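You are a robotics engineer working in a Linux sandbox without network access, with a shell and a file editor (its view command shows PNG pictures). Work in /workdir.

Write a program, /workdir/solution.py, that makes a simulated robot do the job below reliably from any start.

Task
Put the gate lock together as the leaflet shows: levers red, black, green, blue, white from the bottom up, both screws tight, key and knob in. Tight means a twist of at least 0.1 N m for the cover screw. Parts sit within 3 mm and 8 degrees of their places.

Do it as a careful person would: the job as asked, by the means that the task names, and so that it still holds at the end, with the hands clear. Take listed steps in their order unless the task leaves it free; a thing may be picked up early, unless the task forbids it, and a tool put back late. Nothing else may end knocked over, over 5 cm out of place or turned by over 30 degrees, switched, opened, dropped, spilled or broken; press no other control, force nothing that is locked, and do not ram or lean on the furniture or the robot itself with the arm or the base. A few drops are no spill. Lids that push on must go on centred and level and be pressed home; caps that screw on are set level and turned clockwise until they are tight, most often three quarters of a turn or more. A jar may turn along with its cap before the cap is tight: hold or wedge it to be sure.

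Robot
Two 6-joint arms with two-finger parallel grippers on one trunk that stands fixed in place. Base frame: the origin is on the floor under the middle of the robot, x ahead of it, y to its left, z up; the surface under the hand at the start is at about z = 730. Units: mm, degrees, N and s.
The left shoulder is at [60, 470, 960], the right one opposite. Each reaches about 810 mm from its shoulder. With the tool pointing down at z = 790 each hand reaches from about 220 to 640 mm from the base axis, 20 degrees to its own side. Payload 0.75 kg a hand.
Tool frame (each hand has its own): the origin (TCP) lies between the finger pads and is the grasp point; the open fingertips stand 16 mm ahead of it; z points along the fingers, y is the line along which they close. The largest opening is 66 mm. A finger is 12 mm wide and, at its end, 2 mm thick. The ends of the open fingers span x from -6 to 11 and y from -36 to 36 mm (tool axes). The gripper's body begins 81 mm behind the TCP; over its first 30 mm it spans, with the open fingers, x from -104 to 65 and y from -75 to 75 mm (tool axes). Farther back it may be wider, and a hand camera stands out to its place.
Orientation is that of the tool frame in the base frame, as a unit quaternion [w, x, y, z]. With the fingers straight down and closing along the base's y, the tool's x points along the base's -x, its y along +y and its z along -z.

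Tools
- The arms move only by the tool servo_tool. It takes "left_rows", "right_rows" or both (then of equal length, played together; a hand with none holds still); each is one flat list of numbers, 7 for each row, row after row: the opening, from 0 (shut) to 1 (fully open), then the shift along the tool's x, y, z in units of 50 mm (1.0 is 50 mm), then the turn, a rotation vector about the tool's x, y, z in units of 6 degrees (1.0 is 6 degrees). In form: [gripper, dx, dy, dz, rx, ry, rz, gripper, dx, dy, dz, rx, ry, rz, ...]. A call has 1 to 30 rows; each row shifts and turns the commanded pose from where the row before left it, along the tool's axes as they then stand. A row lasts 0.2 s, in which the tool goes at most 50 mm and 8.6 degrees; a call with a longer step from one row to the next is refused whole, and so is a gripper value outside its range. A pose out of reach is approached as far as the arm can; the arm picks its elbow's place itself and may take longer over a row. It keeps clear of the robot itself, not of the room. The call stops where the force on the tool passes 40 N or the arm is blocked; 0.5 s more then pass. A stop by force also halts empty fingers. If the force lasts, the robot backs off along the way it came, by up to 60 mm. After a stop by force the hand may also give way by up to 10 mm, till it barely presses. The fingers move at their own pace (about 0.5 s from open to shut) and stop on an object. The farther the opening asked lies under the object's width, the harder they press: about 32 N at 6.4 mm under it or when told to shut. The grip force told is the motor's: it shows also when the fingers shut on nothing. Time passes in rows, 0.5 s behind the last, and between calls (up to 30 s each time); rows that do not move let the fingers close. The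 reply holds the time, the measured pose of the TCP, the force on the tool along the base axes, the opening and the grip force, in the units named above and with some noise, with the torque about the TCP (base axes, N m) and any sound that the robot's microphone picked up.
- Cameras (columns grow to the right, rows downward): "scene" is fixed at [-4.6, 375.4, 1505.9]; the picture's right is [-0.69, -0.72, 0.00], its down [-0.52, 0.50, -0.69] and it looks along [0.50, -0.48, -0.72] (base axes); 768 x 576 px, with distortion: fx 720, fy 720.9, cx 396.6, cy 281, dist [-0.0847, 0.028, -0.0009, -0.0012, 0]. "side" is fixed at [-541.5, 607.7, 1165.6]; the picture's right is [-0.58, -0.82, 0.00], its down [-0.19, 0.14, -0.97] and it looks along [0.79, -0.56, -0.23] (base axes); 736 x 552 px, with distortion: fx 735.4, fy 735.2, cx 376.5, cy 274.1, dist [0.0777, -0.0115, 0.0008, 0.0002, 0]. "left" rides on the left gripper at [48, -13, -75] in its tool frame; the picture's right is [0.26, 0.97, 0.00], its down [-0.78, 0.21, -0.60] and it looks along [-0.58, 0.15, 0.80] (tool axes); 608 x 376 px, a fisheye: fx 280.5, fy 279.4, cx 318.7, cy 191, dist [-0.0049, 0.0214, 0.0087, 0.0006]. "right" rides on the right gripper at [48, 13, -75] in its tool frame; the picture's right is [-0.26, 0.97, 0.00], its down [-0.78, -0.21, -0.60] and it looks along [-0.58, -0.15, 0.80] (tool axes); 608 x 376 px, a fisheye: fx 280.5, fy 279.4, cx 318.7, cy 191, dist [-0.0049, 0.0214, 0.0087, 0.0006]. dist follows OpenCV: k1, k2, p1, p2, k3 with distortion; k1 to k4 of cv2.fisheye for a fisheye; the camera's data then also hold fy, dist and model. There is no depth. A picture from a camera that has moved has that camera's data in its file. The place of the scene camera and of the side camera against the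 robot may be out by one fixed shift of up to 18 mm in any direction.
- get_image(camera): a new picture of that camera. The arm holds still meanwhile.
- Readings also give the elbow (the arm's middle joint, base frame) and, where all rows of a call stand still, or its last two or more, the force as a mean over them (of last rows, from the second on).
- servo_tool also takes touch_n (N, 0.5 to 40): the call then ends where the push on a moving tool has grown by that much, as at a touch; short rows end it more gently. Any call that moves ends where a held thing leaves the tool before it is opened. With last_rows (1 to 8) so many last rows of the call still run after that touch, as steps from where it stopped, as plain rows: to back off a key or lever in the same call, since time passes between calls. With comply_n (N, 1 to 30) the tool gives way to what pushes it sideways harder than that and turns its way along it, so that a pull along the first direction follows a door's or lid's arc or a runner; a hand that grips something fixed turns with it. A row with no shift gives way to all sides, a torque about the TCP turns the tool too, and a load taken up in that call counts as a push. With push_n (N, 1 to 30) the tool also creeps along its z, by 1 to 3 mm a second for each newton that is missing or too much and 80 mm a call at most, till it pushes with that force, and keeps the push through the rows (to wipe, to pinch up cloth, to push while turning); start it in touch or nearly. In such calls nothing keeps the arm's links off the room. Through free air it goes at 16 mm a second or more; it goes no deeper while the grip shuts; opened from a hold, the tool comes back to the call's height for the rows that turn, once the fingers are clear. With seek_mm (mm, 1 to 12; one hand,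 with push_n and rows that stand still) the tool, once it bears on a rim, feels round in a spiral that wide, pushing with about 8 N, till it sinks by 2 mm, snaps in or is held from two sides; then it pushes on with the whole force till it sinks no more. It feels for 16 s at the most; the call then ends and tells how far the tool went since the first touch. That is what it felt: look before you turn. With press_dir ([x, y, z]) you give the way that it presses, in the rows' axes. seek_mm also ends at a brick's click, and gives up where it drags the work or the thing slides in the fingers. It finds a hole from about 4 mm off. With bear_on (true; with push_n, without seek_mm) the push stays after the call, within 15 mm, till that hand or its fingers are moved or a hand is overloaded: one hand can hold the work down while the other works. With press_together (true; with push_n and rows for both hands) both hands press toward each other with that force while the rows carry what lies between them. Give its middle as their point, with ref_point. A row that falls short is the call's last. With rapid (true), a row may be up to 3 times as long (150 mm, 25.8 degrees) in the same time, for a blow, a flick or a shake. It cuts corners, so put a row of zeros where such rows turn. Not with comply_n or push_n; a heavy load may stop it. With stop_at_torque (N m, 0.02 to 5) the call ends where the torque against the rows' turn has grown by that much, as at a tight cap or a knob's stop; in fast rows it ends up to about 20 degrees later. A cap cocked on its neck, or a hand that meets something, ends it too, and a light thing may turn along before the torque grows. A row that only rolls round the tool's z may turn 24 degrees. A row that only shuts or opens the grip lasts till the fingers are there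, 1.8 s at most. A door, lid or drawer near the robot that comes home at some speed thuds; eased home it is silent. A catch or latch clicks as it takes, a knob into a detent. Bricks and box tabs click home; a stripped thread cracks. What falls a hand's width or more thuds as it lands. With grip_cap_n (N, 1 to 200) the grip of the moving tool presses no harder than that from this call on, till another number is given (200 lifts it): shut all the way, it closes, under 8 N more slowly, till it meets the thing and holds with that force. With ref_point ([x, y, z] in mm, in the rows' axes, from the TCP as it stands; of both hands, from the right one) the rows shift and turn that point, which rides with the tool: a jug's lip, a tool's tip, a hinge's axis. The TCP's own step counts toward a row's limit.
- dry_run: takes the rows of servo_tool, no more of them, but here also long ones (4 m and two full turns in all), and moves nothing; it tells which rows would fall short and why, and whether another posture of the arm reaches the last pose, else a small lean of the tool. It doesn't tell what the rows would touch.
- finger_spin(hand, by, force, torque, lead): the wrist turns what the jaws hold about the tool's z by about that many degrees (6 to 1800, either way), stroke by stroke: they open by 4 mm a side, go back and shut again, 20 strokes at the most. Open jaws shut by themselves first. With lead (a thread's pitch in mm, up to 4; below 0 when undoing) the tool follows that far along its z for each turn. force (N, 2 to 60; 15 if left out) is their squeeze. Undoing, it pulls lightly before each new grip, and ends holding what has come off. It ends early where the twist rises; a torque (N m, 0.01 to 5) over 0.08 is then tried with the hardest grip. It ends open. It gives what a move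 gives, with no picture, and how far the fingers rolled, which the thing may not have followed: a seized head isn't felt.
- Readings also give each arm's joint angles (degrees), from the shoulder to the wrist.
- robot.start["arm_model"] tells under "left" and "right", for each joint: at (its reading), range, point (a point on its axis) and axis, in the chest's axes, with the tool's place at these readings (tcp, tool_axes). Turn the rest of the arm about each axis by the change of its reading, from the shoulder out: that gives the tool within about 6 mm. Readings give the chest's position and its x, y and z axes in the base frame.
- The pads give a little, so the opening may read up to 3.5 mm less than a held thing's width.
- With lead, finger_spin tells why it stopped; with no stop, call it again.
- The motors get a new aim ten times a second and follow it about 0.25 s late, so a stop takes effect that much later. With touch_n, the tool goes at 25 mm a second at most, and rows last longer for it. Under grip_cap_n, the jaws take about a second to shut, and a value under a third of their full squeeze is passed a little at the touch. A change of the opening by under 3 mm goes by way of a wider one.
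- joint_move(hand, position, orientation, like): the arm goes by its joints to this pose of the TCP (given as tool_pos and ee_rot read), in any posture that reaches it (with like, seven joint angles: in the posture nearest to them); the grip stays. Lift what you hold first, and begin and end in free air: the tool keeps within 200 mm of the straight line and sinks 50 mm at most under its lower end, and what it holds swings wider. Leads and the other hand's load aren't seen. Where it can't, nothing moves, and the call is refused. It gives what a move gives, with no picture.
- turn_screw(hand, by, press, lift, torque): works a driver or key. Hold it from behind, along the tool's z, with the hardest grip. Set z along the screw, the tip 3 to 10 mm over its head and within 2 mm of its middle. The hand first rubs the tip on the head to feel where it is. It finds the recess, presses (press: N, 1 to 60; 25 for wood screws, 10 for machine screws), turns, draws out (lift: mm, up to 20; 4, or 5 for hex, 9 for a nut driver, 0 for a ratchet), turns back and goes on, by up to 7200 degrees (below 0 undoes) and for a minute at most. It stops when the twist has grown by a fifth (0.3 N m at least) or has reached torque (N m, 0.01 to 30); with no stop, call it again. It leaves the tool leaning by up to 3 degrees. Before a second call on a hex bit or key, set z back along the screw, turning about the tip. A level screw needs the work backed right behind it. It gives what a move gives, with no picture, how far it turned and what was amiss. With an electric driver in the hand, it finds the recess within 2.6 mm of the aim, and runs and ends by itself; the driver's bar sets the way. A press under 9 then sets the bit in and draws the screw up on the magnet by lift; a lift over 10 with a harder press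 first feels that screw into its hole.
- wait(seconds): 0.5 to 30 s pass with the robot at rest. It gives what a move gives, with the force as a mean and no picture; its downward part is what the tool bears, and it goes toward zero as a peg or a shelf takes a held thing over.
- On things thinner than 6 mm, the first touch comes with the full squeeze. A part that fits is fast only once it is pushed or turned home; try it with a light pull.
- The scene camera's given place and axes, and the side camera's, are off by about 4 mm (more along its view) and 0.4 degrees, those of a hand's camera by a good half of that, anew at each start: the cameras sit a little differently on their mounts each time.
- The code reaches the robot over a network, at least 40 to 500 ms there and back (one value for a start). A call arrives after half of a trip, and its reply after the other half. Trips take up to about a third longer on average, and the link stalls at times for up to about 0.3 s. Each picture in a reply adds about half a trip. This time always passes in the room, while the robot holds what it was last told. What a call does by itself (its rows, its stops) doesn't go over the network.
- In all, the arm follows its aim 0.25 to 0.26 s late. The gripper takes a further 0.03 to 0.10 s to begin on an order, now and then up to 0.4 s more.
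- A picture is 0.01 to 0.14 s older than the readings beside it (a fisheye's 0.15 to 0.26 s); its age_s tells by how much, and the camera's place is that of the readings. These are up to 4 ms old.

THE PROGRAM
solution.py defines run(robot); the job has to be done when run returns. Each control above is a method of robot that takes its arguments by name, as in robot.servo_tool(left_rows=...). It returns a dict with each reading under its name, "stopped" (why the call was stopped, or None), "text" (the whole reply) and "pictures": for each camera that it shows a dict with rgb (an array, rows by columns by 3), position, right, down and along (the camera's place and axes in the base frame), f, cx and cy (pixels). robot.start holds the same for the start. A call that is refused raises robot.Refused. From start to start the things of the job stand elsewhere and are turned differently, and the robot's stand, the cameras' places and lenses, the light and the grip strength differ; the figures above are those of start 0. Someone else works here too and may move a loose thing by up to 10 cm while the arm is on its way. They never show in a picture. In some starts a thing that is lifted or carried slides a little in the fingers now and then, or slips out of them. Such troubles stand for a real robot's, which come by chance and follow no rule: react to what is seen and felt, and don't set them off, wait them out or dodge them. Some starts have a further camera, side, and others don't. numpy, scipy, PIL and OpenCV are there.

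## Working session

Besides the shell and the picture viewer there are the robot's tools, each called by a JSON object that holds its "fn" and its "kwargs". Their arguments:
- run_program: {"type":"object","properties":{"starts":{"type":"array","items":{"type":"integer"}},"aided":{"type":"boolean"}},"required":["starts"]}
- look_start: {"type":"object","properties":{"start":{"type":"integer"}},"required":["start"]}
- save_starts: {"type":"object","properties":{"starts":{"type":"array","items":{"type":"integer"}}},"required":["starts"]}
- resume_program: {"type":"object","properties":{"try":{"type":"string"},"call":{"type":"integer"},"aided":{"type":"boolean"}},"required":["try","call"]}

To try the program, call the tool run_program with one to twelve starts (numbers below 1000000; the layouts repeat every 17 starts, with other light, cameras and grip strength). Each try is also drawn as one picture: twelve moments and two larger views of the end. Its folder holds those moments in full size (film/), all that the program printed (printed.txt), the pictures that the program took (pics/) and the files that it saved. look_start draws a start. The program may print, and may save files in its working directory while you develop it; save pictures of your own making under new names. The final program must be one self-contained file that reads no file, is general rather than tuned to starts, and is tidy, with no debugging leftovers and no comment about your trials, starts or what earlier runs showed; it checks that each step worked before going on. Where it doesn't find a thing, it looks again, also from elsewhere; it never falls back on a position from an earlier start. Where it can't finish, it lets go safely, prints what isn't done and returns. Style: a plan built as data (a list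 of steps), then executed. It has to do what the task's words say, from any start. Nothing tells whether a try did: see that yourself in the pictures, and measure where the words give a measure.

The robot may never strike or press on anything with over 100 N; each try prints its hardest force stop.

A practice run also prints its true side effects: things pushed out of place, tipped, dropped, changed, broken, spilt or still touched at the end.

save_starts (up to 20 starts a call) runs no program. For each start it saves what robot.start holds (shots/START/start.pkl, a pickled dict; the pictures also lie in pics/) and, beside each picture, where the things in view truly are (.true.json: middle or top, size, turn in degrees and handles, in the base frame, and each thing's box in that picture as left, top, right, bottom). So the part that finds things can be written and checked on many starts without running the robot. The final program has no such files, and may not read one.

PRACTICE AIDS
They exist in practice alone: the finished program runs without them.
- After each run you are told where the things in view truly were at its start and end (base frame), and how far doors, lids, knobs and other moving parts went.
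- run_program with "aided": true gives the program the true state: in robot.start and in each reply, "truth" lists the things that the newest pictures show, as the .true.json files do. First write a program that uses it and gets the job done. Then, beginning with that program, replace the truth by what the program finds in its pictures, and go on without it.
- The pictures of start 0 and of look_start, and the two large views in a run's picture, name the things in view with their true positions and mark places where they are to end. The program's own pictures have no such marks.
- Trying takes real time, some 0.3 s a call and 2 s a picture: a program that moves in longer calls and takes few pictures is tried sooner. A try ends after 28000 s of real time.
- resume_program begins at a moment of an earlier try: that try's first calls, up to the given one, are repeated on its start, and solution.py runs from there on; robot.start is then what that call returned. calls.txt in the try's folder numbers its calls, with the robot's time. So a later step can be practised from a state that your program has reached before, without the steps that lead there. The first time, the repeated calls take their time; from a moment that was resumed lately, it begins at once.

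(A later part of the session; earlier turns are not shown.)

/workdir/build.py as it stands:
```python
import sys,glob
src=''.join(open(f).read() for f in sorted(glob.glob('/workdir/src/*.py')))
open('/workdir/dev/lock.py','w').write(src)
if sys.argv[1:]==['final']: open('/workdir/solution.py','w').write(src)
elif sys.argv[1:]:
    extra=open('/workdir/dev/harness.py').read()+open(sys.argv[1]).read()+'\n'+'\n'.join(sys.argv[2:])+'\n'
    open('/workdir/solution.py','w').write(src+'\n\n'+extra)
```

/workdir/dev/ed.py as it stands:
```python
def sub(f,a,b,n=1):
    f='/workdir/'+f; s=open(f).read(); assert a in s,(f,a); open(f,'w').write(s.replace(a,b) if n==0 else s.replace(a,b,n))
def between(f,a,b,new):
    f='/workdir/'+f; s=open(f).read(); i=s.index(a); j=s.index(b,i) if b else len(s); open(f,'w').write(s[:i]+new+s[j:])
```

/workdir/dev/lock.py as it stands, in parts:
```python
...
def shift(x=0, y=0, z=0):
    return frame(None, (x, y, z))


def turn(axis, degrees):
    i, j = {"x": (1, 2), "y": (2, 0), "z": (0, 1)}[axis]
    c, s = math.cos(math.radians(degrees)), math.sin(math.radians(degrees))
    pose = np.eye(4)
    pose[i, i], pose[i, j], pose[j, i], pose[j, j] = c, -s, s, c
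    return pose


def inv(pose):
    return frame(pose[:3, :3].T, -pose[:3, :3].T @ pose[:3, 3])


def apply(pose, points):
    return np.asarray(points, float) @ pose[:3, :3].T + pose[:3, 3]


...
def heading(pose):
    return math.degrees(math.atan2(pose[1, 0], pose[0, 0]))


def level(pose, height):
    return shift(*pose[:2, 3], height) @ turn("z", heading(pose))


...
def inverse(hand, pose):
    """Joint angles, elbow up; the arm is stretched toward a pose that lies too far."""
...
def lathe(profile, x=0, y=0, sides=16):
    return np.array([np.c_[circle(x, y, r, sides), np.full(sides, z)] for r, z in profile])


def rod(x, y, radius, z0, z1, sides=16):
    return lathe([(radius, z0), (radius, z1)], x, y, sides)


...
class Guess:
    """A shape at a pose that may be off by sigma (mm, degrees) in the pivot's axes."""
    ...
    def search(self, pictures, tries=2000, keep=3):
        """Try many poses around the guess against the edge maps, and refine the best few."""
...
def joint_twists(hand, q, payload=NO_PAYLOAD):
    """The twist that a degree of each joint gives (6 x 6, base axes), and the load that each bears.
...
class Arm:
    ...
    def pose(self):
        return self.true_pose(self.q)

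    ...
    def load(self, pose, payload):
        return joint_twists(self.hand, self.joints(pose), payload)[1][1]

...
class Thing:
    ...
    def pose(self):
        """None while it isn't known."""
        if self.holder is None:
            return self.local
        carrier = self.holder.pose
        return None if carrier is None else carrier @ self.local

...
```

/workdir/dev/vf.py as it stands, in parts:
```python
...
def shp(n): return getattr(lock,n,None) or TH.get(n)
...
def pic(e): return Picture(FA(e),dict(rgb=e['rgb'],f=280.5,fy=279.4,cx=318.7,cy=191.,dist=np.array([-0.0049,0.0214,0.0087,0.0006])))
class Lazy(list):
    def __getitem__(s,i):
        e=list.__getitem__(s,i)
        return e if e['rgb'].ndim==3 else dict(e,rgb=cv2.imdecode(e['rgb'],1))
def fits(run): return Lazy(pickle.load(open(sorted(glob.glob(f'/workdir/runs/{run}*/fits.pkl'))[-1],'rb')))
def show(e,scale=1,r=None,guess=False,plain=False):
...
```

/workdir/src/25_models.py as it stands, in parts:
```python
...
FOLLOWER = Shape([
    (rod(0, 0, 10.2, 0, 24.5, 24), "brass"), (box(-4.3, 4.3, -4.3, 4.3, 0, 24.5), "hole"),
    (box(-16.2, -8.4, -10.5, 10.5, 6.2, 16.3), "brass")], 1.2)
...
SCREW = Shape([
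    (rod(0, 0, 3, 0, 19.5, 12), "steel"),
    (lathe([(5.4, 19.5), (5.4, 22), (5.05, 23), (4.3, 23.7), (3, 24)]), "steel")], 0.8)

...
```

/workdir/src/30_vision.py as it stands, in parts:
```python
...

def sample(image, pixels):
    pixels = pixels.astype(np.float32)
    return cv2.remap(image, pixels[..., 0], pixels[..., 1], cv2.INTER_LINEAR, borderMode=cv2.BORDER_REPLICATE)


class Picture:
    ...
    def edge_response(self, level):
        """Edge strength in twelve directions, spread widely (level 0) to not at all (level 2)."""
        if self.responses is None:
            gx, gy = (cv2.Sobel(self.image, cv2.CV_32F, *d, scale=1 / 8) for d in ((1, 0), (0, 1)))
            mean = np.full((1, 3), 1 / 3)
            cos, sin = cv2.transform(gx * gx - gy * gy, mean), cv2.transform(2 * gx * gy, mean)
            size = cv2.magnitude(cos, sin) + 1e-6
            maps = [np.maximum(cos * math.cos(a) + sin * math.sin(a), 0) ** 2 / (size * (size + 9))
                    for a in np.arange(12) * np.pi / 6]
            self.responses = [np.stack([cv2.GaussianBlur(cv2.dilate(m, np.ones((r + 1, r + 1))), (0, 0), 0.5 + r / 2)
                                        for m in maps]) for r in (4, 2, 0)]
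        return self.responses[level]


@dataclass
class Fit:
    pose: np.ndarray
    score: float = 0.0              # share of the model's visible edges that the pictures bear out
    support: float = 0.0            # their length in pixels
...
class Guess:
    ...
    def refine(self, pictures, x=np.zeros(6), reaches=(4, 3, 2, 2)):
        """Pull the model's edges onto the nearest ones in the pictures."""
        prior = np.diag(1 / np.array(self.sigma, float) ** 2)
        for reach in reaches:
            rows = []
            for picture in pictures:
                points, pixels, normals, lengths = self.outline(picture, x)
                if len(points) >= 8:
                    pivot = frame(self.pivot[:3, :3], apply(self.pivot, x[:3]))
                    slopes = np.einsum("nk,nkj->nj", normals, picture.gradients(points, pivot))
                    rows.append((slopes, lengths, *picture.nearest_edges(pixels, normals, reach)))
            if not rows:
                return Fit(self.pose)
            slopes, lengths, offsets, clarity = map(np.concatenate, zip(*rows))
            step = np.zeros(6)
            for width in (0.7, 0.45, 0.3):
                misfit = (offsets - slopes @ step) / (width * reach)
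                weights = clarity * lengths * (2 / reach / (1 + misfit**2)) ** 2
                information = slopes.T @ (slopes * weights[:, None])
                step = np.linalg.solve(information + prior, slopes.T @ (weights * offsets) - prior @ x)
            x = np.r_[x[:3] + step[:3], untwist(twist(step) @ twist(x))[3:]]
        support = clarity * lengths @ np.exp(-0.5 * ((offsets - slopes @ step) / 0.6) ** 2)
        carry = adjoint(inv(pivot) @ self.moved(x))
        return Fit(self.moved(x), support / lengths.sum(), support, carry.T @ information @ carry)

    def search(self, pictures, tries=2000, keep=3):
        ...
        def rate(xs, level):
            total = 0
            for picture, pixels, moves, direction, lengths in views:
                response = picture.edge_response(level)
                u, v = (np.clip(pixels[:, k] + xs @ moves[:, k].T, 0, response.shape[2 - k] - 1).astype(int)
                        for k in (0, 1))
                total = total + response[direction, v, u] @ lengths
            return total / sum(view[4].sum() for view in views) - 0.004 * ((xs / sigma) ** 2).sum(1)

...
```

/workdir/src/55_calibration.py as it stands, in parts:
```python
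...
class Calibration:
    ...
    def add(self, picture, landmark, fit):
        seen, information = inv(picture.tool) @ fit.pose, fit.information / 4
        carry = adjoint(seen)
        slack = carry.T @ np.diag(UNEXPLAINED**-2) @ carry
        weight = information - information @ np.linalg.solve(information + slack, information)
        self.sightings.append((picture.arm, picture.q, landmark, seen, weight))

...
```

```bash
cd /workdir/dev; export OMP_NUM_THREADS=1; cat > ff4.py <<'E'
from vf import *
run,hand=sys.argv[1:3]
L=fits(run); last=None; C=pickle.load(open(glob.glob(f'/workdir/runs/{run}*/calls.pkl')[0],'rb'))
for i in range(len(L)):
    e=list.__getitem__(L,i)
    if e['name'] in('CASE','COVER') and e['call']!=last and e['hand']==hand and e['call']<int(sys.argv[3]):
        last=e['call']; F=e['fit']
        if e['name']=='COVER' and (F[2,3]>770 or F[2,3]<752): continue
        e=L[i]; p=pic(e); sh=shp(e['name']); sol=[(shp(n),T) for n,T in e['solids'] if shp(n)]
        f=Guess(sh,F,e['pivot'],(3,3,2.5,1.5,1.5,2),sol).search([p],keep=4); F=f.pose
        c=[c for c in C if c['call']<e['call'] and c['hand']==hand][-1]
        T=level(F,730 if e['name']=='CASE' else 759.4)
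        if len(sys.argv)>4:
            ref=[r for r in eval(sys.argv[4]) if r[0]<=e['call']][-1]; T=shift(*ref[1:3],T[2,3])@turn('z',ref[3])
        tool=T@inv(F)@e['tool']; dq=inverse(hand,tool)-c['q']
        print(i,e['call'],e['name'],round(f.score,2),'F',F[:3,3].round(1),np.degrees(F[:2,2]).round(1),'dq',dq.round(1),'cal',(inverse(hand,e['tool'])-c['q']).round(1),'q',c['q'].round().astype(int),'load',joint_twists(hand,c['q'])[1][[3,4]].round(2),c['held'])
E
python3 ff4.py 045_start41 right 545 "[(0,444.8,-94.5,-80.8),(64,447,-92,-80),(366,418,-99.4,-79.4)]" | sed -e 's/  */ /g; s/\[ /[/g; s/ \]/]/g'
```

```text
6 31 CASE 0.74 F [444.5 -94.8 731.8] [-0.5 0.4] dq [-1.3 -0.3 0.3 3.8 -0.5 -1.9] cal [-0.9 -0.8 0.7 3. -0.7 -1.1] q [36 38 81 9 59 -69] load [-0.01 0.] bolt
10 33 CASE 0.73 F [444.4 -95. 731.3] [-0.4 0.4] dq [-1.3 -0.3 0.5 3.9 -0.7 -2.1] cal [-1. -0.7 0.8 3.2 -0.9 -1.4] q [36 38 83 10 56 -70] load [-0.01 0.01] bolt
14 47 CASE 0.62 F [445.7 -94.3 730.4] [-0.1 0.3] dq [-1.1 -0.7 1.2 3.8 -1.3 -1.6] cal [-1. -0.6 0.6 3.3 -0.7 -1.5] q [35 43 86 15 48 -76] load [-0.02 0.01] bolt
18 52 CASE 0.63 F [445. -94.5 730.3] [-0.1 0.2] dq [-1.1 -0.5 0.8 3.9 -0.9 -1.9] cal [-1. -0.5 0.7 3.5 -0.7 -1.6] q [35 42 85 14 48 -75] load [-0.02 0.01] bolt
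22 57 CASE 0.62 F [444.8 -94.5 730.1] [0. 0.2] dq [-1.2 -0.5 0.8 4.1 -0.9 -2.3] cal [-1.1 -0.5 0.6 3.8 -0.7 -2.] q [35 42 86 14 48 -74] load [-0.01 0.01] bolt
26 62 CASE 0.64 F [445.1 -94.5 729.9] [0.1 0.2] dq [-1.2 -0.6 1. 4.1 -1.2 -2.2] cal [-1.1 -0.5 0.6 3.9 -0.8 -2.] q [35 43 85 15 48 -76] load [-0.02 0.01] bolt
28 65 CASE 0.72 F [447.7 -92.5 730.2] [-0.2 0.2] dq [-1.1 -0.4 0.6 3.9 -0.8 -1.8] cal [-1. -0.5 0.5 3.5 -0.7 -1.6] q [35 38 84 14 53 -74] load [-0.02 0.01] None
134 249 CASE 0.8 F [446.3 -92. 729.8] [-0.2 0.3] dq [-1.1 -0.3 0.2 3.2 -0.7 -1.4] cal [-0.8 -0.4 0.3 2.8 -0.7 -1.] q [37 45 67 -5 65 118] load [0.01 0.] latch
138 251 CASE 0.79 F [446.6 -92.5 729.7] [-0.2 0.3] dq [-1. -0.2 0.2 3.2 -0.7 -1.5] cal [-0.9 -0.4 0.5 2.8 -0.7 -1.] q [37 46 68 -4 63 118] load [0.01 0.01] latch
142 262 CASE 0.79 F [446.1 -92.7 729.7] [-1.1 0.4] dq [-1.4 0.6 -1.2 3.8 0.6 -1.9] cal [-0.9 -0.5 0.6 2.9 -0.8 -1.1] q [36 52 63 -2 66 116] load [0. -0.] latch
146 267 CASE 0.73 F [445.7 -93. 729.3] [-2.5 0.3] dq [-1.8 2.3 -4.2 4.6 3.4 -3.1] cal [-0.9 -0.4 0.3 2.9 -0.5 -1.1] q [36 51 65 -3 64 117] load [0. 0.] latch
148 270 CASE 0.62 F [446.9 -92.8 723.4] [-4.2 1.3] dq [-3.1 3.8 -6.9 6.2 5.5 -4.9] cal [-0.9 -0.4 0.3 2.9 -0.5 -1.1] q [37 47 64 -3 69 117] load [0. 0.] None
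177 349 CASE 0.73 F [447.1 -92. 730.5] [-0.2 0.2] dq [-1.1 -0.6 1. 3.7 -1.2 -1.1] cal [-1. -0.6 0.9 3.5 -1.1 -1.5] q [42 49 65 8 58 -59] load [-0.01 0.01] follower
181 351 CASE 0.69 F [447. -92.2 730.5] [-0.2 0.1] dq [-1.1 -0.5 0.7 3.6 -1.1 -1.1] cal [-1. -0.7 0.9 3.5 -1.1 -1.5] q [42 52 62 8 60 -60] load [-0.01 0.01] follower
183 360 CASE 0.68 F [447.1 -92.3 730.6] [-0.3 0.1] dq [-1.1 -0.6 0.9 3.6 -1.1 -1.1] cal [-1. -0.8 1. 3.4 -1.1 -1.4] q [41 52 57 10 66 -60] load [-0.02 0.01] None
187 362 CASE 0.7 F [447. -92. 729.5] [0. 0.4] dq [-1.1 -0.9 1.3 3.8 -1.5 -1.7] cal [-1. -0.6 0.8 3.4 -1. -1.5] q [48 38 84 7 54 -58] load [-0.01 0.01] None
189 371 CASE 0.68 F [417.6 -99.8 729.4] [-0.1 0.3] dq [-1.3 -0.8 0.9 4.1 -0.9 -2.6] cal [-1. -0.7 0.9 3.6 -1.1 -1.6] q [50 33 95 12 45 -60] load [-0.01 0.01] None
203 396 COVER 0.71 F [418.3 -99.5 760.] [-0.9 0.3] dq [-1.5 -0.3 0.3 4.3 -0.4 -1.8] cal [-1.1 -0.8 1.1 3.4 -1.1 -1.4] q [45 51 56 3 75 -89] load [-0. -0.] None
211 408 COVER 0.72 F [418.4 -99.4 761.1] [2. 0.5] dq [-0.3 -2.2 4.2 1.5 -4.7 0.] cal [-0.9 -0.7 1. 3.1 -1.3 -1.1] q [49 46 65 -1 54 8] load [0. 0.03] first screw
215 410 COVER 0.69 F [418.3 -99.3 761.4] [2. 0.5] dq [-0.4 -2.1 4. 1.6 -4.5 -0.2] cal [-0.9 -0.6 0.8 3. -1. -1.] q [49 49 62 0 56 7] load [0. 0.02] first screw
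217 422 COVER 0.73 F [418.1 -99.4 761.2] [1.9 0.3] dq [-0.3 -2.4 4.5 1.6 -4.6 -0.1] cal [-0.9 -0.9 1.2 3.1 -1.4 -1.1] q [49 51 56 -2 63 9] load [0. 0.02] None
221 425 COVER 0.61 F [418.1 -100.4 760.6] [0.6 -0.5] dq [-0.5 -0.1 0.8 2.2 -1. -150.6] cal [-1. -0.4 1.1 3. -1. -150.9] q [50 60 40 -3 78 1] load [0.01 0.] None
223 435 COVER 0.61 F [418.2 -100.1 760.7] [0.7 -0.6] dq [-0.6 -0.8 1. 2.4 -1.2 -300.6] cal [-1.1 -1. 1.2 3.3 -1.1 -301.1] q [50 61 39 -3 78 151] load [0.01 0.] None
225 445 COVER 0.66 F [418.2 -99.9 759.6] [-0.9 -0.7] dq [-1.1 1.1 -3.6 3.5 2.5 -301.6] cal [-1.1 -0.8 0. 3.2 -0.3 -301.5] q [50 60 42 -3 76 151] load [0.01 0.] None
227 455 COVER 0.66 F [418.4 -99.6 759.6] [-0.9 -0.6] dq [-1.1 1.1 -3.6 3.5 2.5 -301.] cal [-1.1 -0.8 -0.3 3.2 -0.1 -300.9] q [50 60 41 -3 77 151] load [0.01 0.] None
229 465 COVER 0.67 F [418.3 -99.3 759.5] [-0.9 -0.6] dq [-1.1 0.8 -3.4 3.6 2.4 -301.] cal [-1. -0.9 -0.2 3.3 -0.1 -300.9] q [50 60 42 -3 77 151] load [0.01 0.] None
231 475 COVER 0.62 F [418.1 -99.4 759.4] [-0.8 -0.5] dq [-1.3 0.7 -2.4 3.5 1.3 -300.4] cal [-1.2 -0.8 0.4 3.2 -0.9 -300.4] q [50 60 42 -3 76 151] load [0. 0.] None
233 485 COVER 0.64 F [418.2 -99.3 759.3] [-1. -0.6] dq [-1.2 1. -2.7 3.6 1.7 -300.8] cal [-1.1 -0.8 0.6 3.2 -0.9 -300.7] q [50 61 41 -3 77 151] load [0.01 0.] None
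235 495 COVER 0.64 F [417.8 -98.2 758.5] [0.5 0.5] dq [-1.1 -2.9 4.3 3.1 -3.5 -170.7] cal [-0.9 -1.6 2.1 3.2 -1.9 -171.] q [50 61 40 -3 77 151] load [0.01 0.] None
237 511 COVER 0.69 F [418.1 -98.2 758.4] [0.7 0.3] dq [-0.9 -3. 3.8 2.9 -2.9 -82.3] cal [-1. -1.3 0.8 3.2 -0.9 -82.7] q [50 63 37 -3 79 63] load [0.01 0.] None
239 526 COVER 0.7 F [417.9 -98.1 758.6] [0.7 0.3] dq [-0.9 -3.1 3.8 2.6 -3. -82.] cal [-0.9 -1.5 0.9 3. -1. -82.6] q [50 63 37 -3 79 63] load [0.01 0.] None
241 541 COVER 0.67 F [418.1 -97.6 758.4] [0.7 0.3] dq [-1.1 -3.3 4.7 2.8 -3.5 -82.1] cal [-1. -1.6 1.8 3.2 -1.6 -82.7] q [50 63 36 -3 79 63] load [0.01 0.] None
```

```bash
cd /workdir/dev; export OMP_NUM_THREADS=1; cat > ff5.py <<'E'
from vf import *
L=fits('045_start41')
for i,z in ((142,730),(146,730),(148,730),(211,759.4),(217,759.4),(225,759.4),(237,759.4)):
    e=L[i]; p=pic(e); sh=shp(e['name']); sol=[(shp(n),T) for n,T in e['solids'] if shp(n)]
    G=level(e['guess'],z); print(i)
    for t in (-4,-3,-2,-1,0,1,2,3):
        G2=shift(*G[:3,3])@turn('y',t)@shift(*-G[:3,3])@G; pv=shift(*apply(G2,sh.middle))
        f=Guess(sh,G2,pv,(2,2,2.5,0.4,0.01,1),sol).search([p],keep=4); print('   ',t,round(f.score,2),round(f.support),f.pose[:3,3].round(1),np.degrees(f.pose[:2,2]).round(1),round(heading(f.pose),1))
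E
python3 ff5.py
```

```text
142
    -4 0.49 588 [447.4 -92.  733.3] [-4.  -0.2] -79.6
    -3 0.62 676 [447.6 -91.9 732.8] [-3.  -0.1] -79.7
    -2 0.7 763 [447.1 -92.  731.8] [-2.   0.1] -79.6
    -1 0.79 852 [446.7 -92.3 730.7] [-1.   0.3] -79.7
    0 0.78 843 [446.6 -92.6 729.9] [-0.   0.3] -80.0
    1 0.71 766 [446.3 -92.9 729. ] [1.  0.4] -80.1
    2 0.63 677 [446.1 -93.2 728.3] [2.  0.3] -80.4
    3 0.59 633 [445.8 -93.4 727.5] [3.  0.4] -80.4
146
    -4 0.58 606 [448.1 -91.6 734.1] [-4.  -0.2] -79.6
    -3 0.62 650 [447.7 -91.8 733.1] [-3.  -0.1] -79.6
    -2 0.69 725 [447.3 -92.  732.1] [-2.   0.1] -79.7
    -1 0.78 816 [446.9 -92.2 731.1] [-1.   0.2] -79.7
    0 0.79 824 [446.8 -92.5 730.2] [-0.   0.2] -80.0
    1 0.72 758 [446.6 -92.7 729.4] [1.  0.3] -80.2
    2 0.64 689 [446.3 -92.9 728.7] [2.  0.4] -80.3
    3 0.59 638 [445.9 -93.  727.8] [3.  0.5] -80.3
148
    -4 0.59 850 [448.4 -90.9 733. ] [-4.   0.5] -78.5
    -3 0.63 915 [448.1 -91.1 732. ] [-3.   0.7] -78.5
    -2 0.69 988 [448.2 -91.4 731.6] [-2.   0.4] -78.9
    -1 0.76 1089 [448.  -91.6 731. ] [-1.   0.3] -79.2
    0 0.79 1136 [447.9 -91.9 730.3] [-0.   0.2] -79.5
    1 0.76 1098 [447.8 -92.2 729.7] [1. 0.] -79.8
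    2 0.69 979 [447.7 -92.5 729.2] [ 2.  -0.1] -80.1
    3 0.61 865 [447.6 -92.8 728.6] [ 3.  -0.4] -80.5
211
    -4 0.51 512 [417.9 -98.5 755.9] [-4.  -0.2] -79.7
    -3 0.5 503 [418.  -98.8 756.7] [-3.  -0.1] -79.7
    -2 0.51 505 [418.4 -99.  757.4] [-2.  -0.1] -79.7
    -1 0.54 540 [418.5 -99.2 758.1] [-1.   0.1] -79.7
    0 0.58 578 [418.6 -99.3 758.9] [0.  0.2] -79.6
    1 0.65 662 [418.5 -99.3 760.1] [1.  0.3] -79.5
    2 0.72 734 [418.4 -99.4 761.1] [2.  0.4] -79.5
    3 0.66 662 [418.2 -99.4 762.4] [3.  0.7] -79.4
217
    -4 0.51 495 [417.9 -98.7 755.7] [-4.  -0.1] -79.8
    -3 0.51 495 [417.9 -99.  756.7] [-3.  -0.2] -79.7
    -2 0.46 455 [418.2 -99.1 757.5] [-2.  -0.3] -79.8
    -1 0.57 571 [418.1 -99.3 758.3] [-1.  0.] -79.6
    0 0.62 624 [418.3 -99.4 758.9] [0.  0.2] -79.6
    1 0.68 692 [418.4 -99.5 759.8] [1.  0.3] -79.5
    2 0.73 732 [418.  -99.4 761.4] [2.  0.4] -79.4
    3 0.68 683 [417.9 -99.4 762.6] [3.  0.5] -79.4
225
    -4 0.59 533 [ 418.7 -100.3  757.2] [-4.  -0.4] -79.3
    -3 0.59 546 [ 418.5 -100.3  757.8] [-3.  -0.5] -79.3
    -2 0.61 606 [418.5 -99.7 759.2] [-2.  -0.8] -79.5
    -1 0.65 696 [418.3 -99.9 759.7] [-1.  -0.7] -79.5
    0 0.61 637 [417.9 -99.9 759.5] [-0.   0.1] -79.3
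    1 0.6 643 [ 418.  -100.2  760.6] [ 1.  -0.3] -79.4
    2 0.57 608 [ 417.9 -100.3  761.1] [ 2.  -0.1] -79.3
    3 0.54 505 [ 418.  -100.2  761.2] [3.  0.3] -79.2
237
    -4 0.62 414 [415.3 -99.4 762. ] [-4.   1.4] -80.0
    -3 0.59 413 [416.6 -98.1 758.8] [-3.  1.] -79.7
    -2 0.61 439 [417.3 -98.2 758.1] [-2.   0.3] -79.4
    -1 0.67 501 [418.  -97.9 756.9] [-1.  -0.2] -79.1
    0 0.68 514 [418.2 -98.1 757.5] [ 0.  -0.1] -79.0
    1 0.69 521 [418.3 -98.2 758.2] [1.  0.1] -79.0
    2 0.69 524 [418.7 -98.5 758.4] [ 2.  -0.3] -78.7
    3 0.62 487 [419.2 -98.7 758.1] [ 3.  -0.8] -78.4
```

```bash
cd /workdir/dev; export OMP_NUM_THREADS=1; cat > ff6.py <<'E'
from vf import *
L=fits('045_start41'); out=[]
e=L[217]; p=pic(e); sh=shp(e['name']); sol=[(shp(n),T) for n,T in e['solids'] if shp(n)]
G=level(e['guess'],759.4); f=Guess(sh,G,shift(*apply(G,sh.middle)),(2,2,.5,.1,.1,1),sol).search([p],keep=4)
a=show(e,3)[:700]; b=show(dict(e,fit=f.pose,score=f.score),3)[:700]
cv2.imwrite('/workdir/m1.png',np.r_[a,b][...,::-1])
E
python3 ff6.py
```

```text
(no output)
```

View /workdir/m1.png

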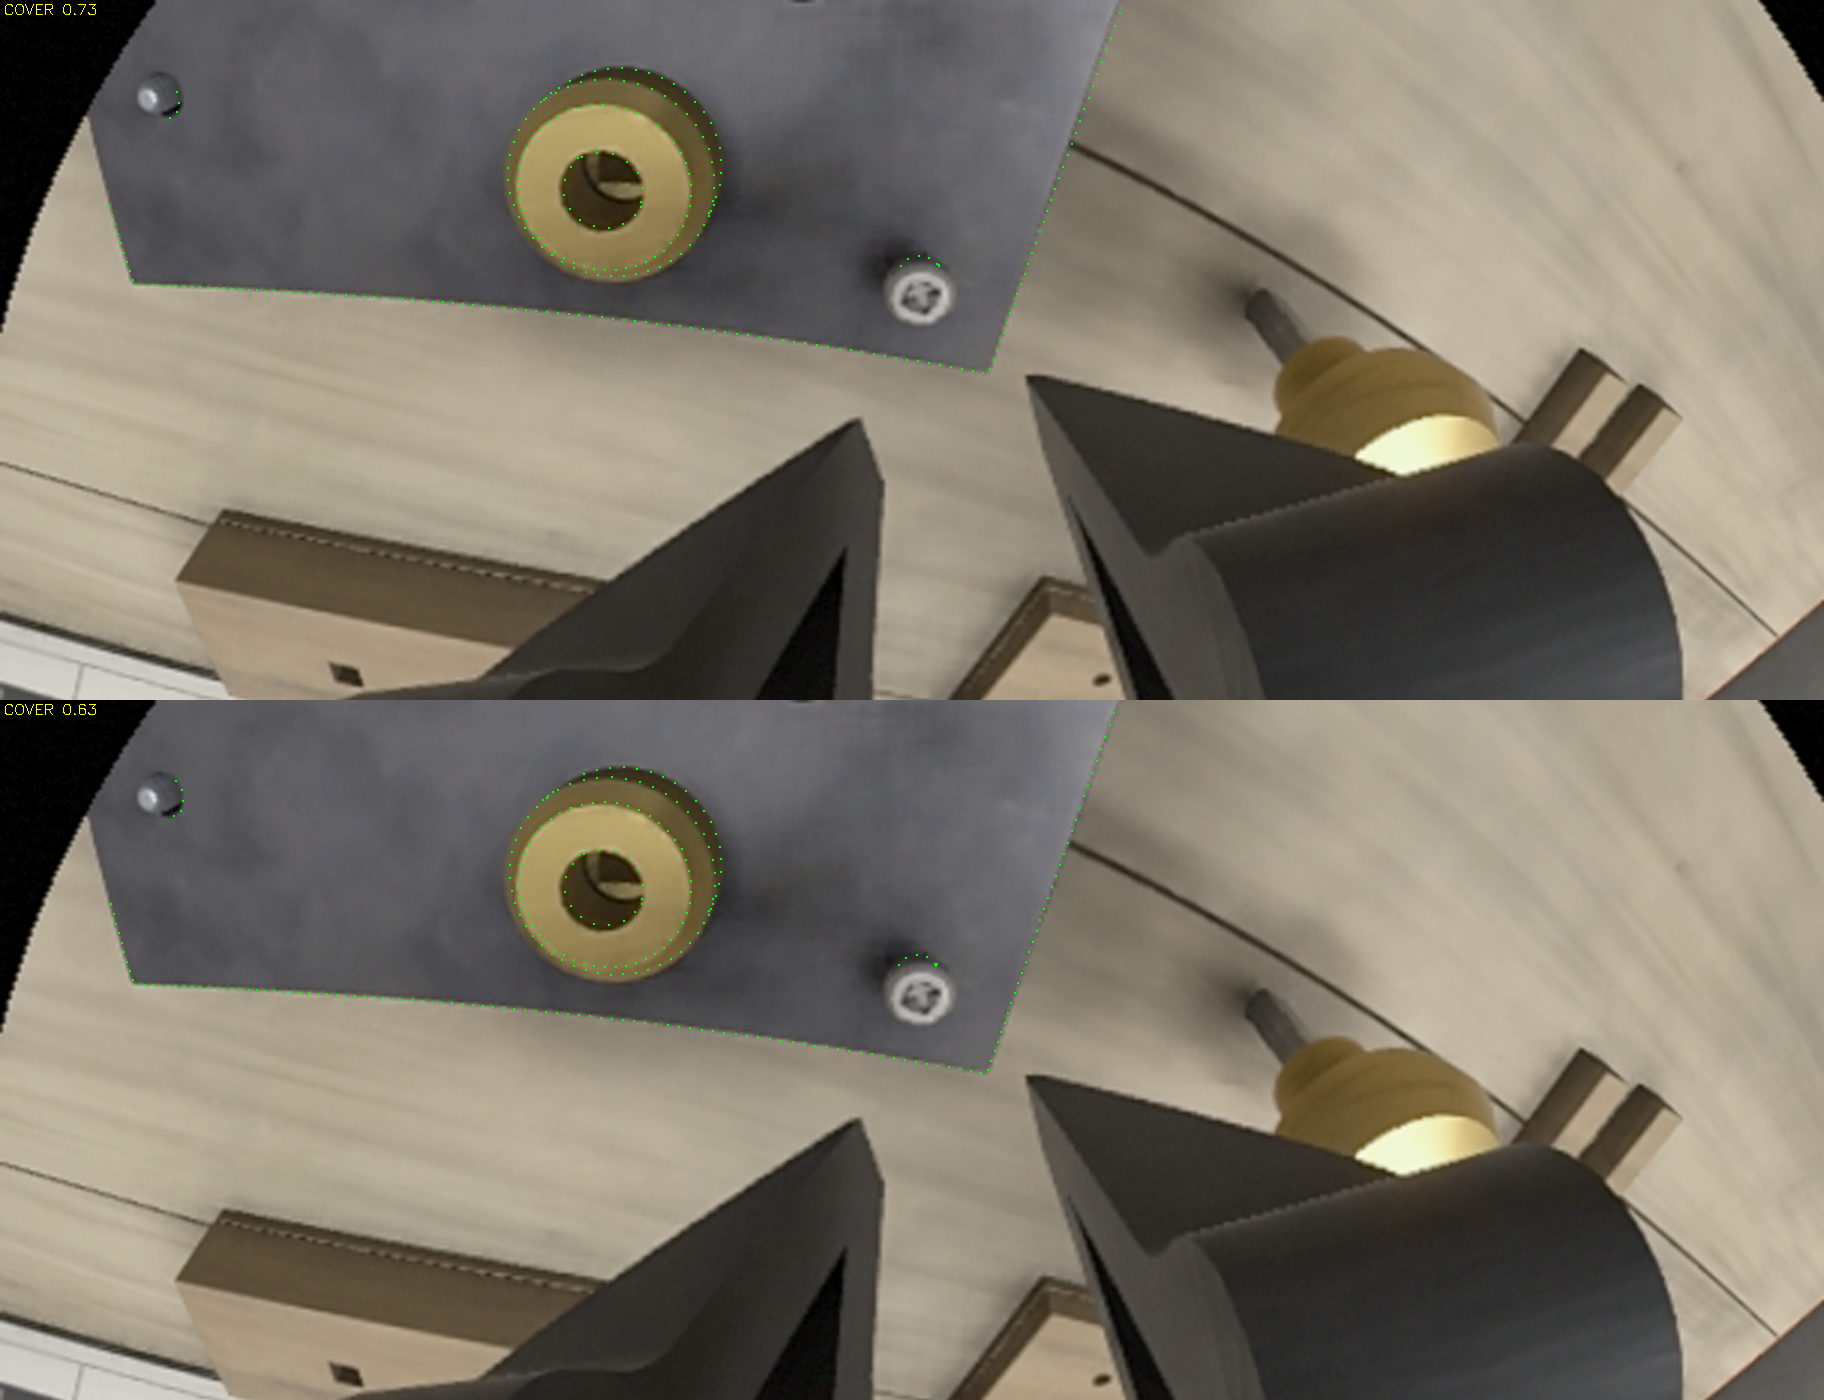

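```bash
cd /workdir; export OMP_NUM_THREADS=1; python3 - <<'E'
import sys; sys.path.insert(0,'dev')
from ed import *
sub('src/25_models.py','''    (rod(0, 0, 3, 0, 19.5, 12), "steel"),
    (lathe([(5.4, 19.5), (5.4, 22)''','''    (lathe([(1.9, 0), (2.75, 1), (2.75, 20)], sides=12), "steel"),
    (lathe([(5.4, 20), (5.4, 22)''')
sub('src/30_vision.py','''                weights = clarity * lengths * (2 / reach / (1 + misfit**2)) ** 2
''','''                weights = TRUST * clarity * lengths * (2 / reach / (1 + misfit**2)) ** 2
''')
sub('src/30_vision.py','''def sample(image, pixels):''','''TRUST = 0.15    # the weight of a pixel's length of edge; it is low as the errors along an edge go together


def sample(image, pixels):''')
between('src/30_vision.py','''        """Edge strength in twelve''','''

@dataclass
class Fit''','''        """Edge strength (0 to 255) in twelve directions, spread widely (level 0) to not at all (level 2)."""
        if self.responses is None:
            gx, gy = (cv2.Sobel(self.image, cv2.CV_32F, *d, scale=1 / 8) for d in ((1, 0), (0, 1)))
            mean = np.full((1, 3), 1 / 3)
            cos, sin = cv2.transform(gx * gx - gy * gy, mean), cv2.transform(2 * gx * gy, mean)
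            size = cv2.magnitude(cos, sin) + 1e-6
            maps = [(255 * np.maximum(cos * math.cos(a) + sin * math.sin(a), 0) ** 2 / (size * (size + 9))).astype(np.uint8)
                    for a in np.arange(12) * np.pi / 6]
            self.responses = [np.stack([cv2.GaussianBlur(cv2.dilate(m, np.ones((r + 1, r + 1))), (0, 0), 0.5 + r / 2)
                                        for m in maps]) for r in (4, 2, 0)]
        return self.responses[level]
''')
sub('src/30_vision.py','response[direction, v, u] @ lengths','response[direction, v, u] @ lengths / 255')
sub('src/55_calibration.py','fit.information / 4','fit.information / 4')
E
python3 build.py; cd dev; cat > tn1.py <<'E'
from vf import *
import json
def true_yaw(run):
    n=int(run.split('start')[1])%17
    f=sorted(glob.glob(f'/workdir/shots/{n}/**/*scene*.true.json',recursive=True))[0];t=json.load(open(f));t=t['things'] if isinstance(t,dict) else t
    return [x for x in t if x['name']=='brass follower'][0]
for f in sorted(glob.glob('/workdir/runs/0[34]*/fits.pkl')):
    run=f.split('/')[3]
    try: L=Lazy(pickle.load(open(f,'rb')))
    except Exception: continue
    last=None;k=0
    for i in range(len(L)):
        e=list.__getitem__(L,i)
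        if isinstance(e,dict) and e.get('name')=='FOLLOWER' and e['call']!=last and k<4:
            last=e['call']; k+=1; e=L[i]; p=pic(e); sol=[(shp(n),T) for n,T in e['solids'] if shp(n)]
            poses=[e['fit']@turn('z',d) for d in range(0,360,10)]
            F=[Guess(FOLLOWER,P,P,(.3,.3,.3,1,1,6),sol).refine([p],reaches=(3,2,2)) for P in poses]
            s=np.array([x.support for x in F]); n=s/np.maximum([x.score for x in F],1e-3); h=np.array([heading(x.pose) for x in F])
            t=true_yaw(run); o=''
            for lam in (0,0.2,0.35,0.5):
                c=s-lam*n; b=c.argmax(); oth=np.abs((h-h[b]+180)%360-180)>20; o+=f' | {h[b]:.0f} m{c[b]-c[oth].max():.0f}'
            print(run,i,'w',round(e['width']),'z',round(e['fit'][2,3]),'true',t['yaw'],'had',round(heading(e['fit'])),'sup',round(s.max()),o)
E
python3 tn1.py
```

```text
037_start1 146 w 30 z 730 true 91.0 had 92 sup 270  | 92 m45 | 92 m49 | 92 m53 | 92 m56
037_start1 147 w 30 z 729 true 91.0 had 91 sup 251  | 91 m35 | 91 m43 | 91 m49 | 91 m54
037_start1 148 w 19 z 777 true 91.0 had 92 sup 268  | 92 m20 | 92 m27 | 92 m32 | 92 m36
037_start1 150 w 19 z 770 true 91.0 had -86 sup 255  | -86 m23 | -86 m27 | -86 m29 | -86 m32
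037_start3 118 w 31 z 729 true -52.0 had -52 sup 314  | -51 m68 | -51 m68 | -51 m65 | -51 m61
037_start3 119 w 19 z 773 true -52.0 had -50 sup 304  | -50 m42 | -50 m33 | -50 m26 | -50 m20
037_start3 121 w 19 z 766 true -52.0 had -89 sup 277  | -89 m16 | -89 m11 | -89 m6 | -179 m1
037_start3 127 w 19 z 768 true -52.0 had 177 sup 293  | 177 m37 | 177 m37 | 177 m31 | 177 m25
043_start18 136 w 30 z 729 true 91.0 had 91 sup 348  | 91 m85 | 91 m78 | 91 m72 | 91 m66
043_start18 138 w 19 z 775 true 91.0 had 92 sup 354  | 92 m117 | 92 m108 | 92 m88 | 92 m68
043_start18 140 w 19 z 764 true 91.0 had -84 sup 345  | -84 m113 | -84 m103 | -84 m86 | -84 m66
043_start18 144 w 19 z 752 true 91.0 had -84 sup 330  | -84 m110 | -84 m98 | -84 m78 | -84 m57
043_start21 140 w 30 z 729 true 26.0 had 27 sup 322  | 27 m97 | 27 m89 | 27 m83 | 27 m76
043_start21 142 w 19 z 776 true 26.0 had 27 sup 319  | 24 m88 | 27 m72 | 27 m52 | 27 m31
043_start21 144 w 19 z 760 true 26.0 had -86 sup 350  | -86 m130 | -86 m105 | -86 m77 | -86 m50
043_start21 148 w 19 z 754 true 26.0 had -85 sup 356  | -85 m132 | -85 m112 | -85 m84 | -85 m56
045_start34 142 w 30 z 729 true -24.0 had -24 sup 321  | -24 m65 | -24 m53 | -24 m44 | -24 m35
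045_start34 144 w 19 z 776 true -24.0 had -22 sup 323  | -14 m74 | -14 m54 | -14 m35 | -14 m16
045_start34 146 w 19 z 764 true -24.0 had -87 sup 293  | 1 m55 | 1 m50 | 1 m31 | 1 m13
045_start34 150 w 19 z 752 true -24.0 had -88 sup 321  | 2 m92 | 2 m67 | 2 m48 | 2 m29
045_start41 165 w 30 z 729 true 124.0 had 124 sup 295  | 124 m62 | 124 m64 | 124 m66 | 124 m67
045_start41 167 w 19 z 774 true 124.0 had 124 sup 231  | 143 m9 | 143 m20 | 143 m26 | 143 m32
045_start41 169 w 19 z 755 true 124.0 had 45 sup 249  | 45 m8 | 45 m20 | 45 m29 | 45 m38
045_start41 171 w 30 z 728 true 124.0 had 44 sup 320  | 44 m57 | 44 m55 | 44 m54 | 44 m53
```

```bash
cd /workdir; cat dev/dry.py; python3 - <<'E'
import json,glob,cv2,numpy as np
ims=[]
for n in (11,13):
    f=sorted(glob.glob(f'/workdir/shots/{n}/**/*scene*.true.json',recursive=True))[0];t=json.load(open(f));t=t['things'] if isinstance(t,dict) else t
    r=[x for x in t if 'ring' in x['name']]
    if not r:
        for g in glob.glob(f'/workdir/shots/{n}/**/*.true.json',recursive=True):
            u=json.load(open(g));u=u['things'] if isinstance(u,dict) else u; r+=[x for x in u if 'ring' in x['name']]
    print(n,r[0])
    for x in t:
        if np.linalg.norm(np.array(x['centre'][:2])-r[0]['centre'][:2])<170: print('   ',x['name'],x['centre'],x['yaw'],x['tilt'],x['foot_top_z'])
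    im=cv2.imread(f.replace('.true.json','.png')); ims.append(cv2.resize(im[80:520,40:700],None,fx=1.4,fy=1.4,interpolation=cv2.INTER_CUBIC))
cv2.imwrite('m1.png',np.concatenate(ims,1))
E
```

```text
'''kinematic dry run of the plan on surveyed scenes'''
from util import *
import sys,lock,traceback
def install(sc):
    for a in sc.arms:
        a.lag=Lag(a.hand); a.robot=None; a.held=None; a.as_gripped=None; a.opening=66; a.twist=0; a.guess_aim()
    old=sc.things; sc.things={t.name:t for t in lock_parts()}
    for n,t in sc.things.items(): t.local,t.home,t.landmark=old[n].local,old[n].local,old[n].landmark
N={'calls':0,'rows':0,'looks':0}; OUT=[]
def play(s,rows,**o):
    N['calls']+=1; N['rows']+=len(rows); q=s.aim.copy()
    for _ in range(3): q=s.aim-s.lag.predict(q,s.direction)
    s.q=q; s.width=max(s.opening,s.held_width if s.held else 0); s.twist=0.15
Arm.play=play
_follow=Arm.follow
def follow(s,path,*a,**k):
    qs=[s.q]+list(path); m=min(min((q-JOINT_LOW).min(),(JOINT_HIGH-q).min()) for q in path)
    if m<0: OUT.append(f'LIM{m:.0f}')
    solids=SC.solids(*[t for t in SC.things.values() if s.held and s.held.carries(t)]); worst=9
    for p,q in zip(qs,qs[1:]):
        for x in np.linspace(p,q,2+int(np.abs(p-q).max()/4))[1:]:
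            worst=min(worst,SC.clearance(apply(s.true_pose(x),hand_points(s.opening or s.width)),solids,9))
    if worst<-1.5 and s.opening>0: OUT.append(f'HIT{worst:.0f}')
    return _follow(s,path,*a,**k)
Arm.follow=follow
def look(s): N['looks']+=1
Arm.look=look
Scene.see=Scene.see_held=lambda s,*a:True
Scene.see_seated=Scene.see_turn=lambda s,*a:None
lock.grips=lambda a,w:True
def loc(s,n):
    t=s.scene.things[n]
    if t.pose is None: raise Setback('lost '+n)
    return t
Hands.locate=loc
_pick=Hands.pick
def pick(s,t,m):
    OUT.append(f'{"" if t.name==PART else t.name[:4]+"@"}{m.arm.hand[0]}{angle(m.grasp.pose[:3,2],-UP):.0f}{"*" if m.grasp.width!=t.grasps[0].width else ""}/{m.cost:.0f}'); _pick(s,t,m)
Hands.pick=pick
_drag=Hands.drag
def drag(s,a,step): OUT.append(f'drag{np.linalg.norm(step):.0f}'); _drag(s,a,step)
Hands.drag=drag
_st=Planner.stance
def stance(s,h):
    r=_st(s,h); OUT.append(f'{r[0].hand[0]}{r[1]}'); return r
Planner.stance=stance
if __name__=='__main__':
  for s in map(int,sys.argv[1].split(',')):
    SC,P,G=pickle.load(open(f'sc{s}.pkl','rb')); install(SC); t=time.process_time()
    H=Hands.__new__(Hands); H.scene=SC; H.arms={a.hand:a for a in SC.arms}; H.planner=Planner(SC); line=[]
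    for k in N: N[k]=0
    for st in PLAN[1:]+[Withdraw()]:
        PART=getattr(st,'part',''); OUT.clear()
        try: st.run(H)
        except Setback as e:
            OUT.append(f'FAIL({e})')
            for a in SC.arms:
                if a.held: a.held.put(a.held.pose); a.hold(None)
            if isinstance(st,Insert): SC.things[st.part].put(SC.things[st.base].pose@st.seat,SC.things[st.base])
        line.append((PART[:3] if isinstance(st,Insert) else type(st).__name__[:2])+':'+'>'.join(dict.fromkeys(OUT)))
    print(s,' '.join(line),N,round(time.process_time()-t),flush=True)
11 {'name': 'brass ward ring', 'centre': [457.0, -275.0, 734.0], 'size': [19.0, 19.0, 9.0], 'yaw': -85.0, 'tilt': 0, 'foot_top_z': [730.0, 739.0], 'box': [288, 217, 297, 225]}
    dead bolt [375.0, -352.0, 742.0] -88.0 0 [730.0, 755.0]
    brass ward ring [457.0, -275.0, 734.0] -85.0 0 [730.0, 739.0]
    lock cover plate [472.0, -359.0, 751.0] -92.0 0 [744.0, 759.0]
    brass door knob [569.0, -201.0, 767.0] 17.0 0 [730.0, 805.0]
13 {'name': 'brass ward ring', 'centre': [634.0, -55.0, 734.0], 'size': [19.0, 19.0, 9.0], 'yaw': -170.0, 'tilt': 0, 'foot_top_z': [730.0, 739.0], 'box': [329, 257, 336, 264]}
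    brass ward ring [634.0, -55.0, 734.0] -170.0 0 [730.0, 739.0]
    gate key [575.0, -30.0, 779.0] -90.0 0 [736.0, 822.0]
    brass door knob [575.0, -130.0, 773.0] -90.0 0 [736.0, 811.0]
    cover screw [510.0, -3.0, 742.0] -110.0 0 [730.0, 754.0]
```

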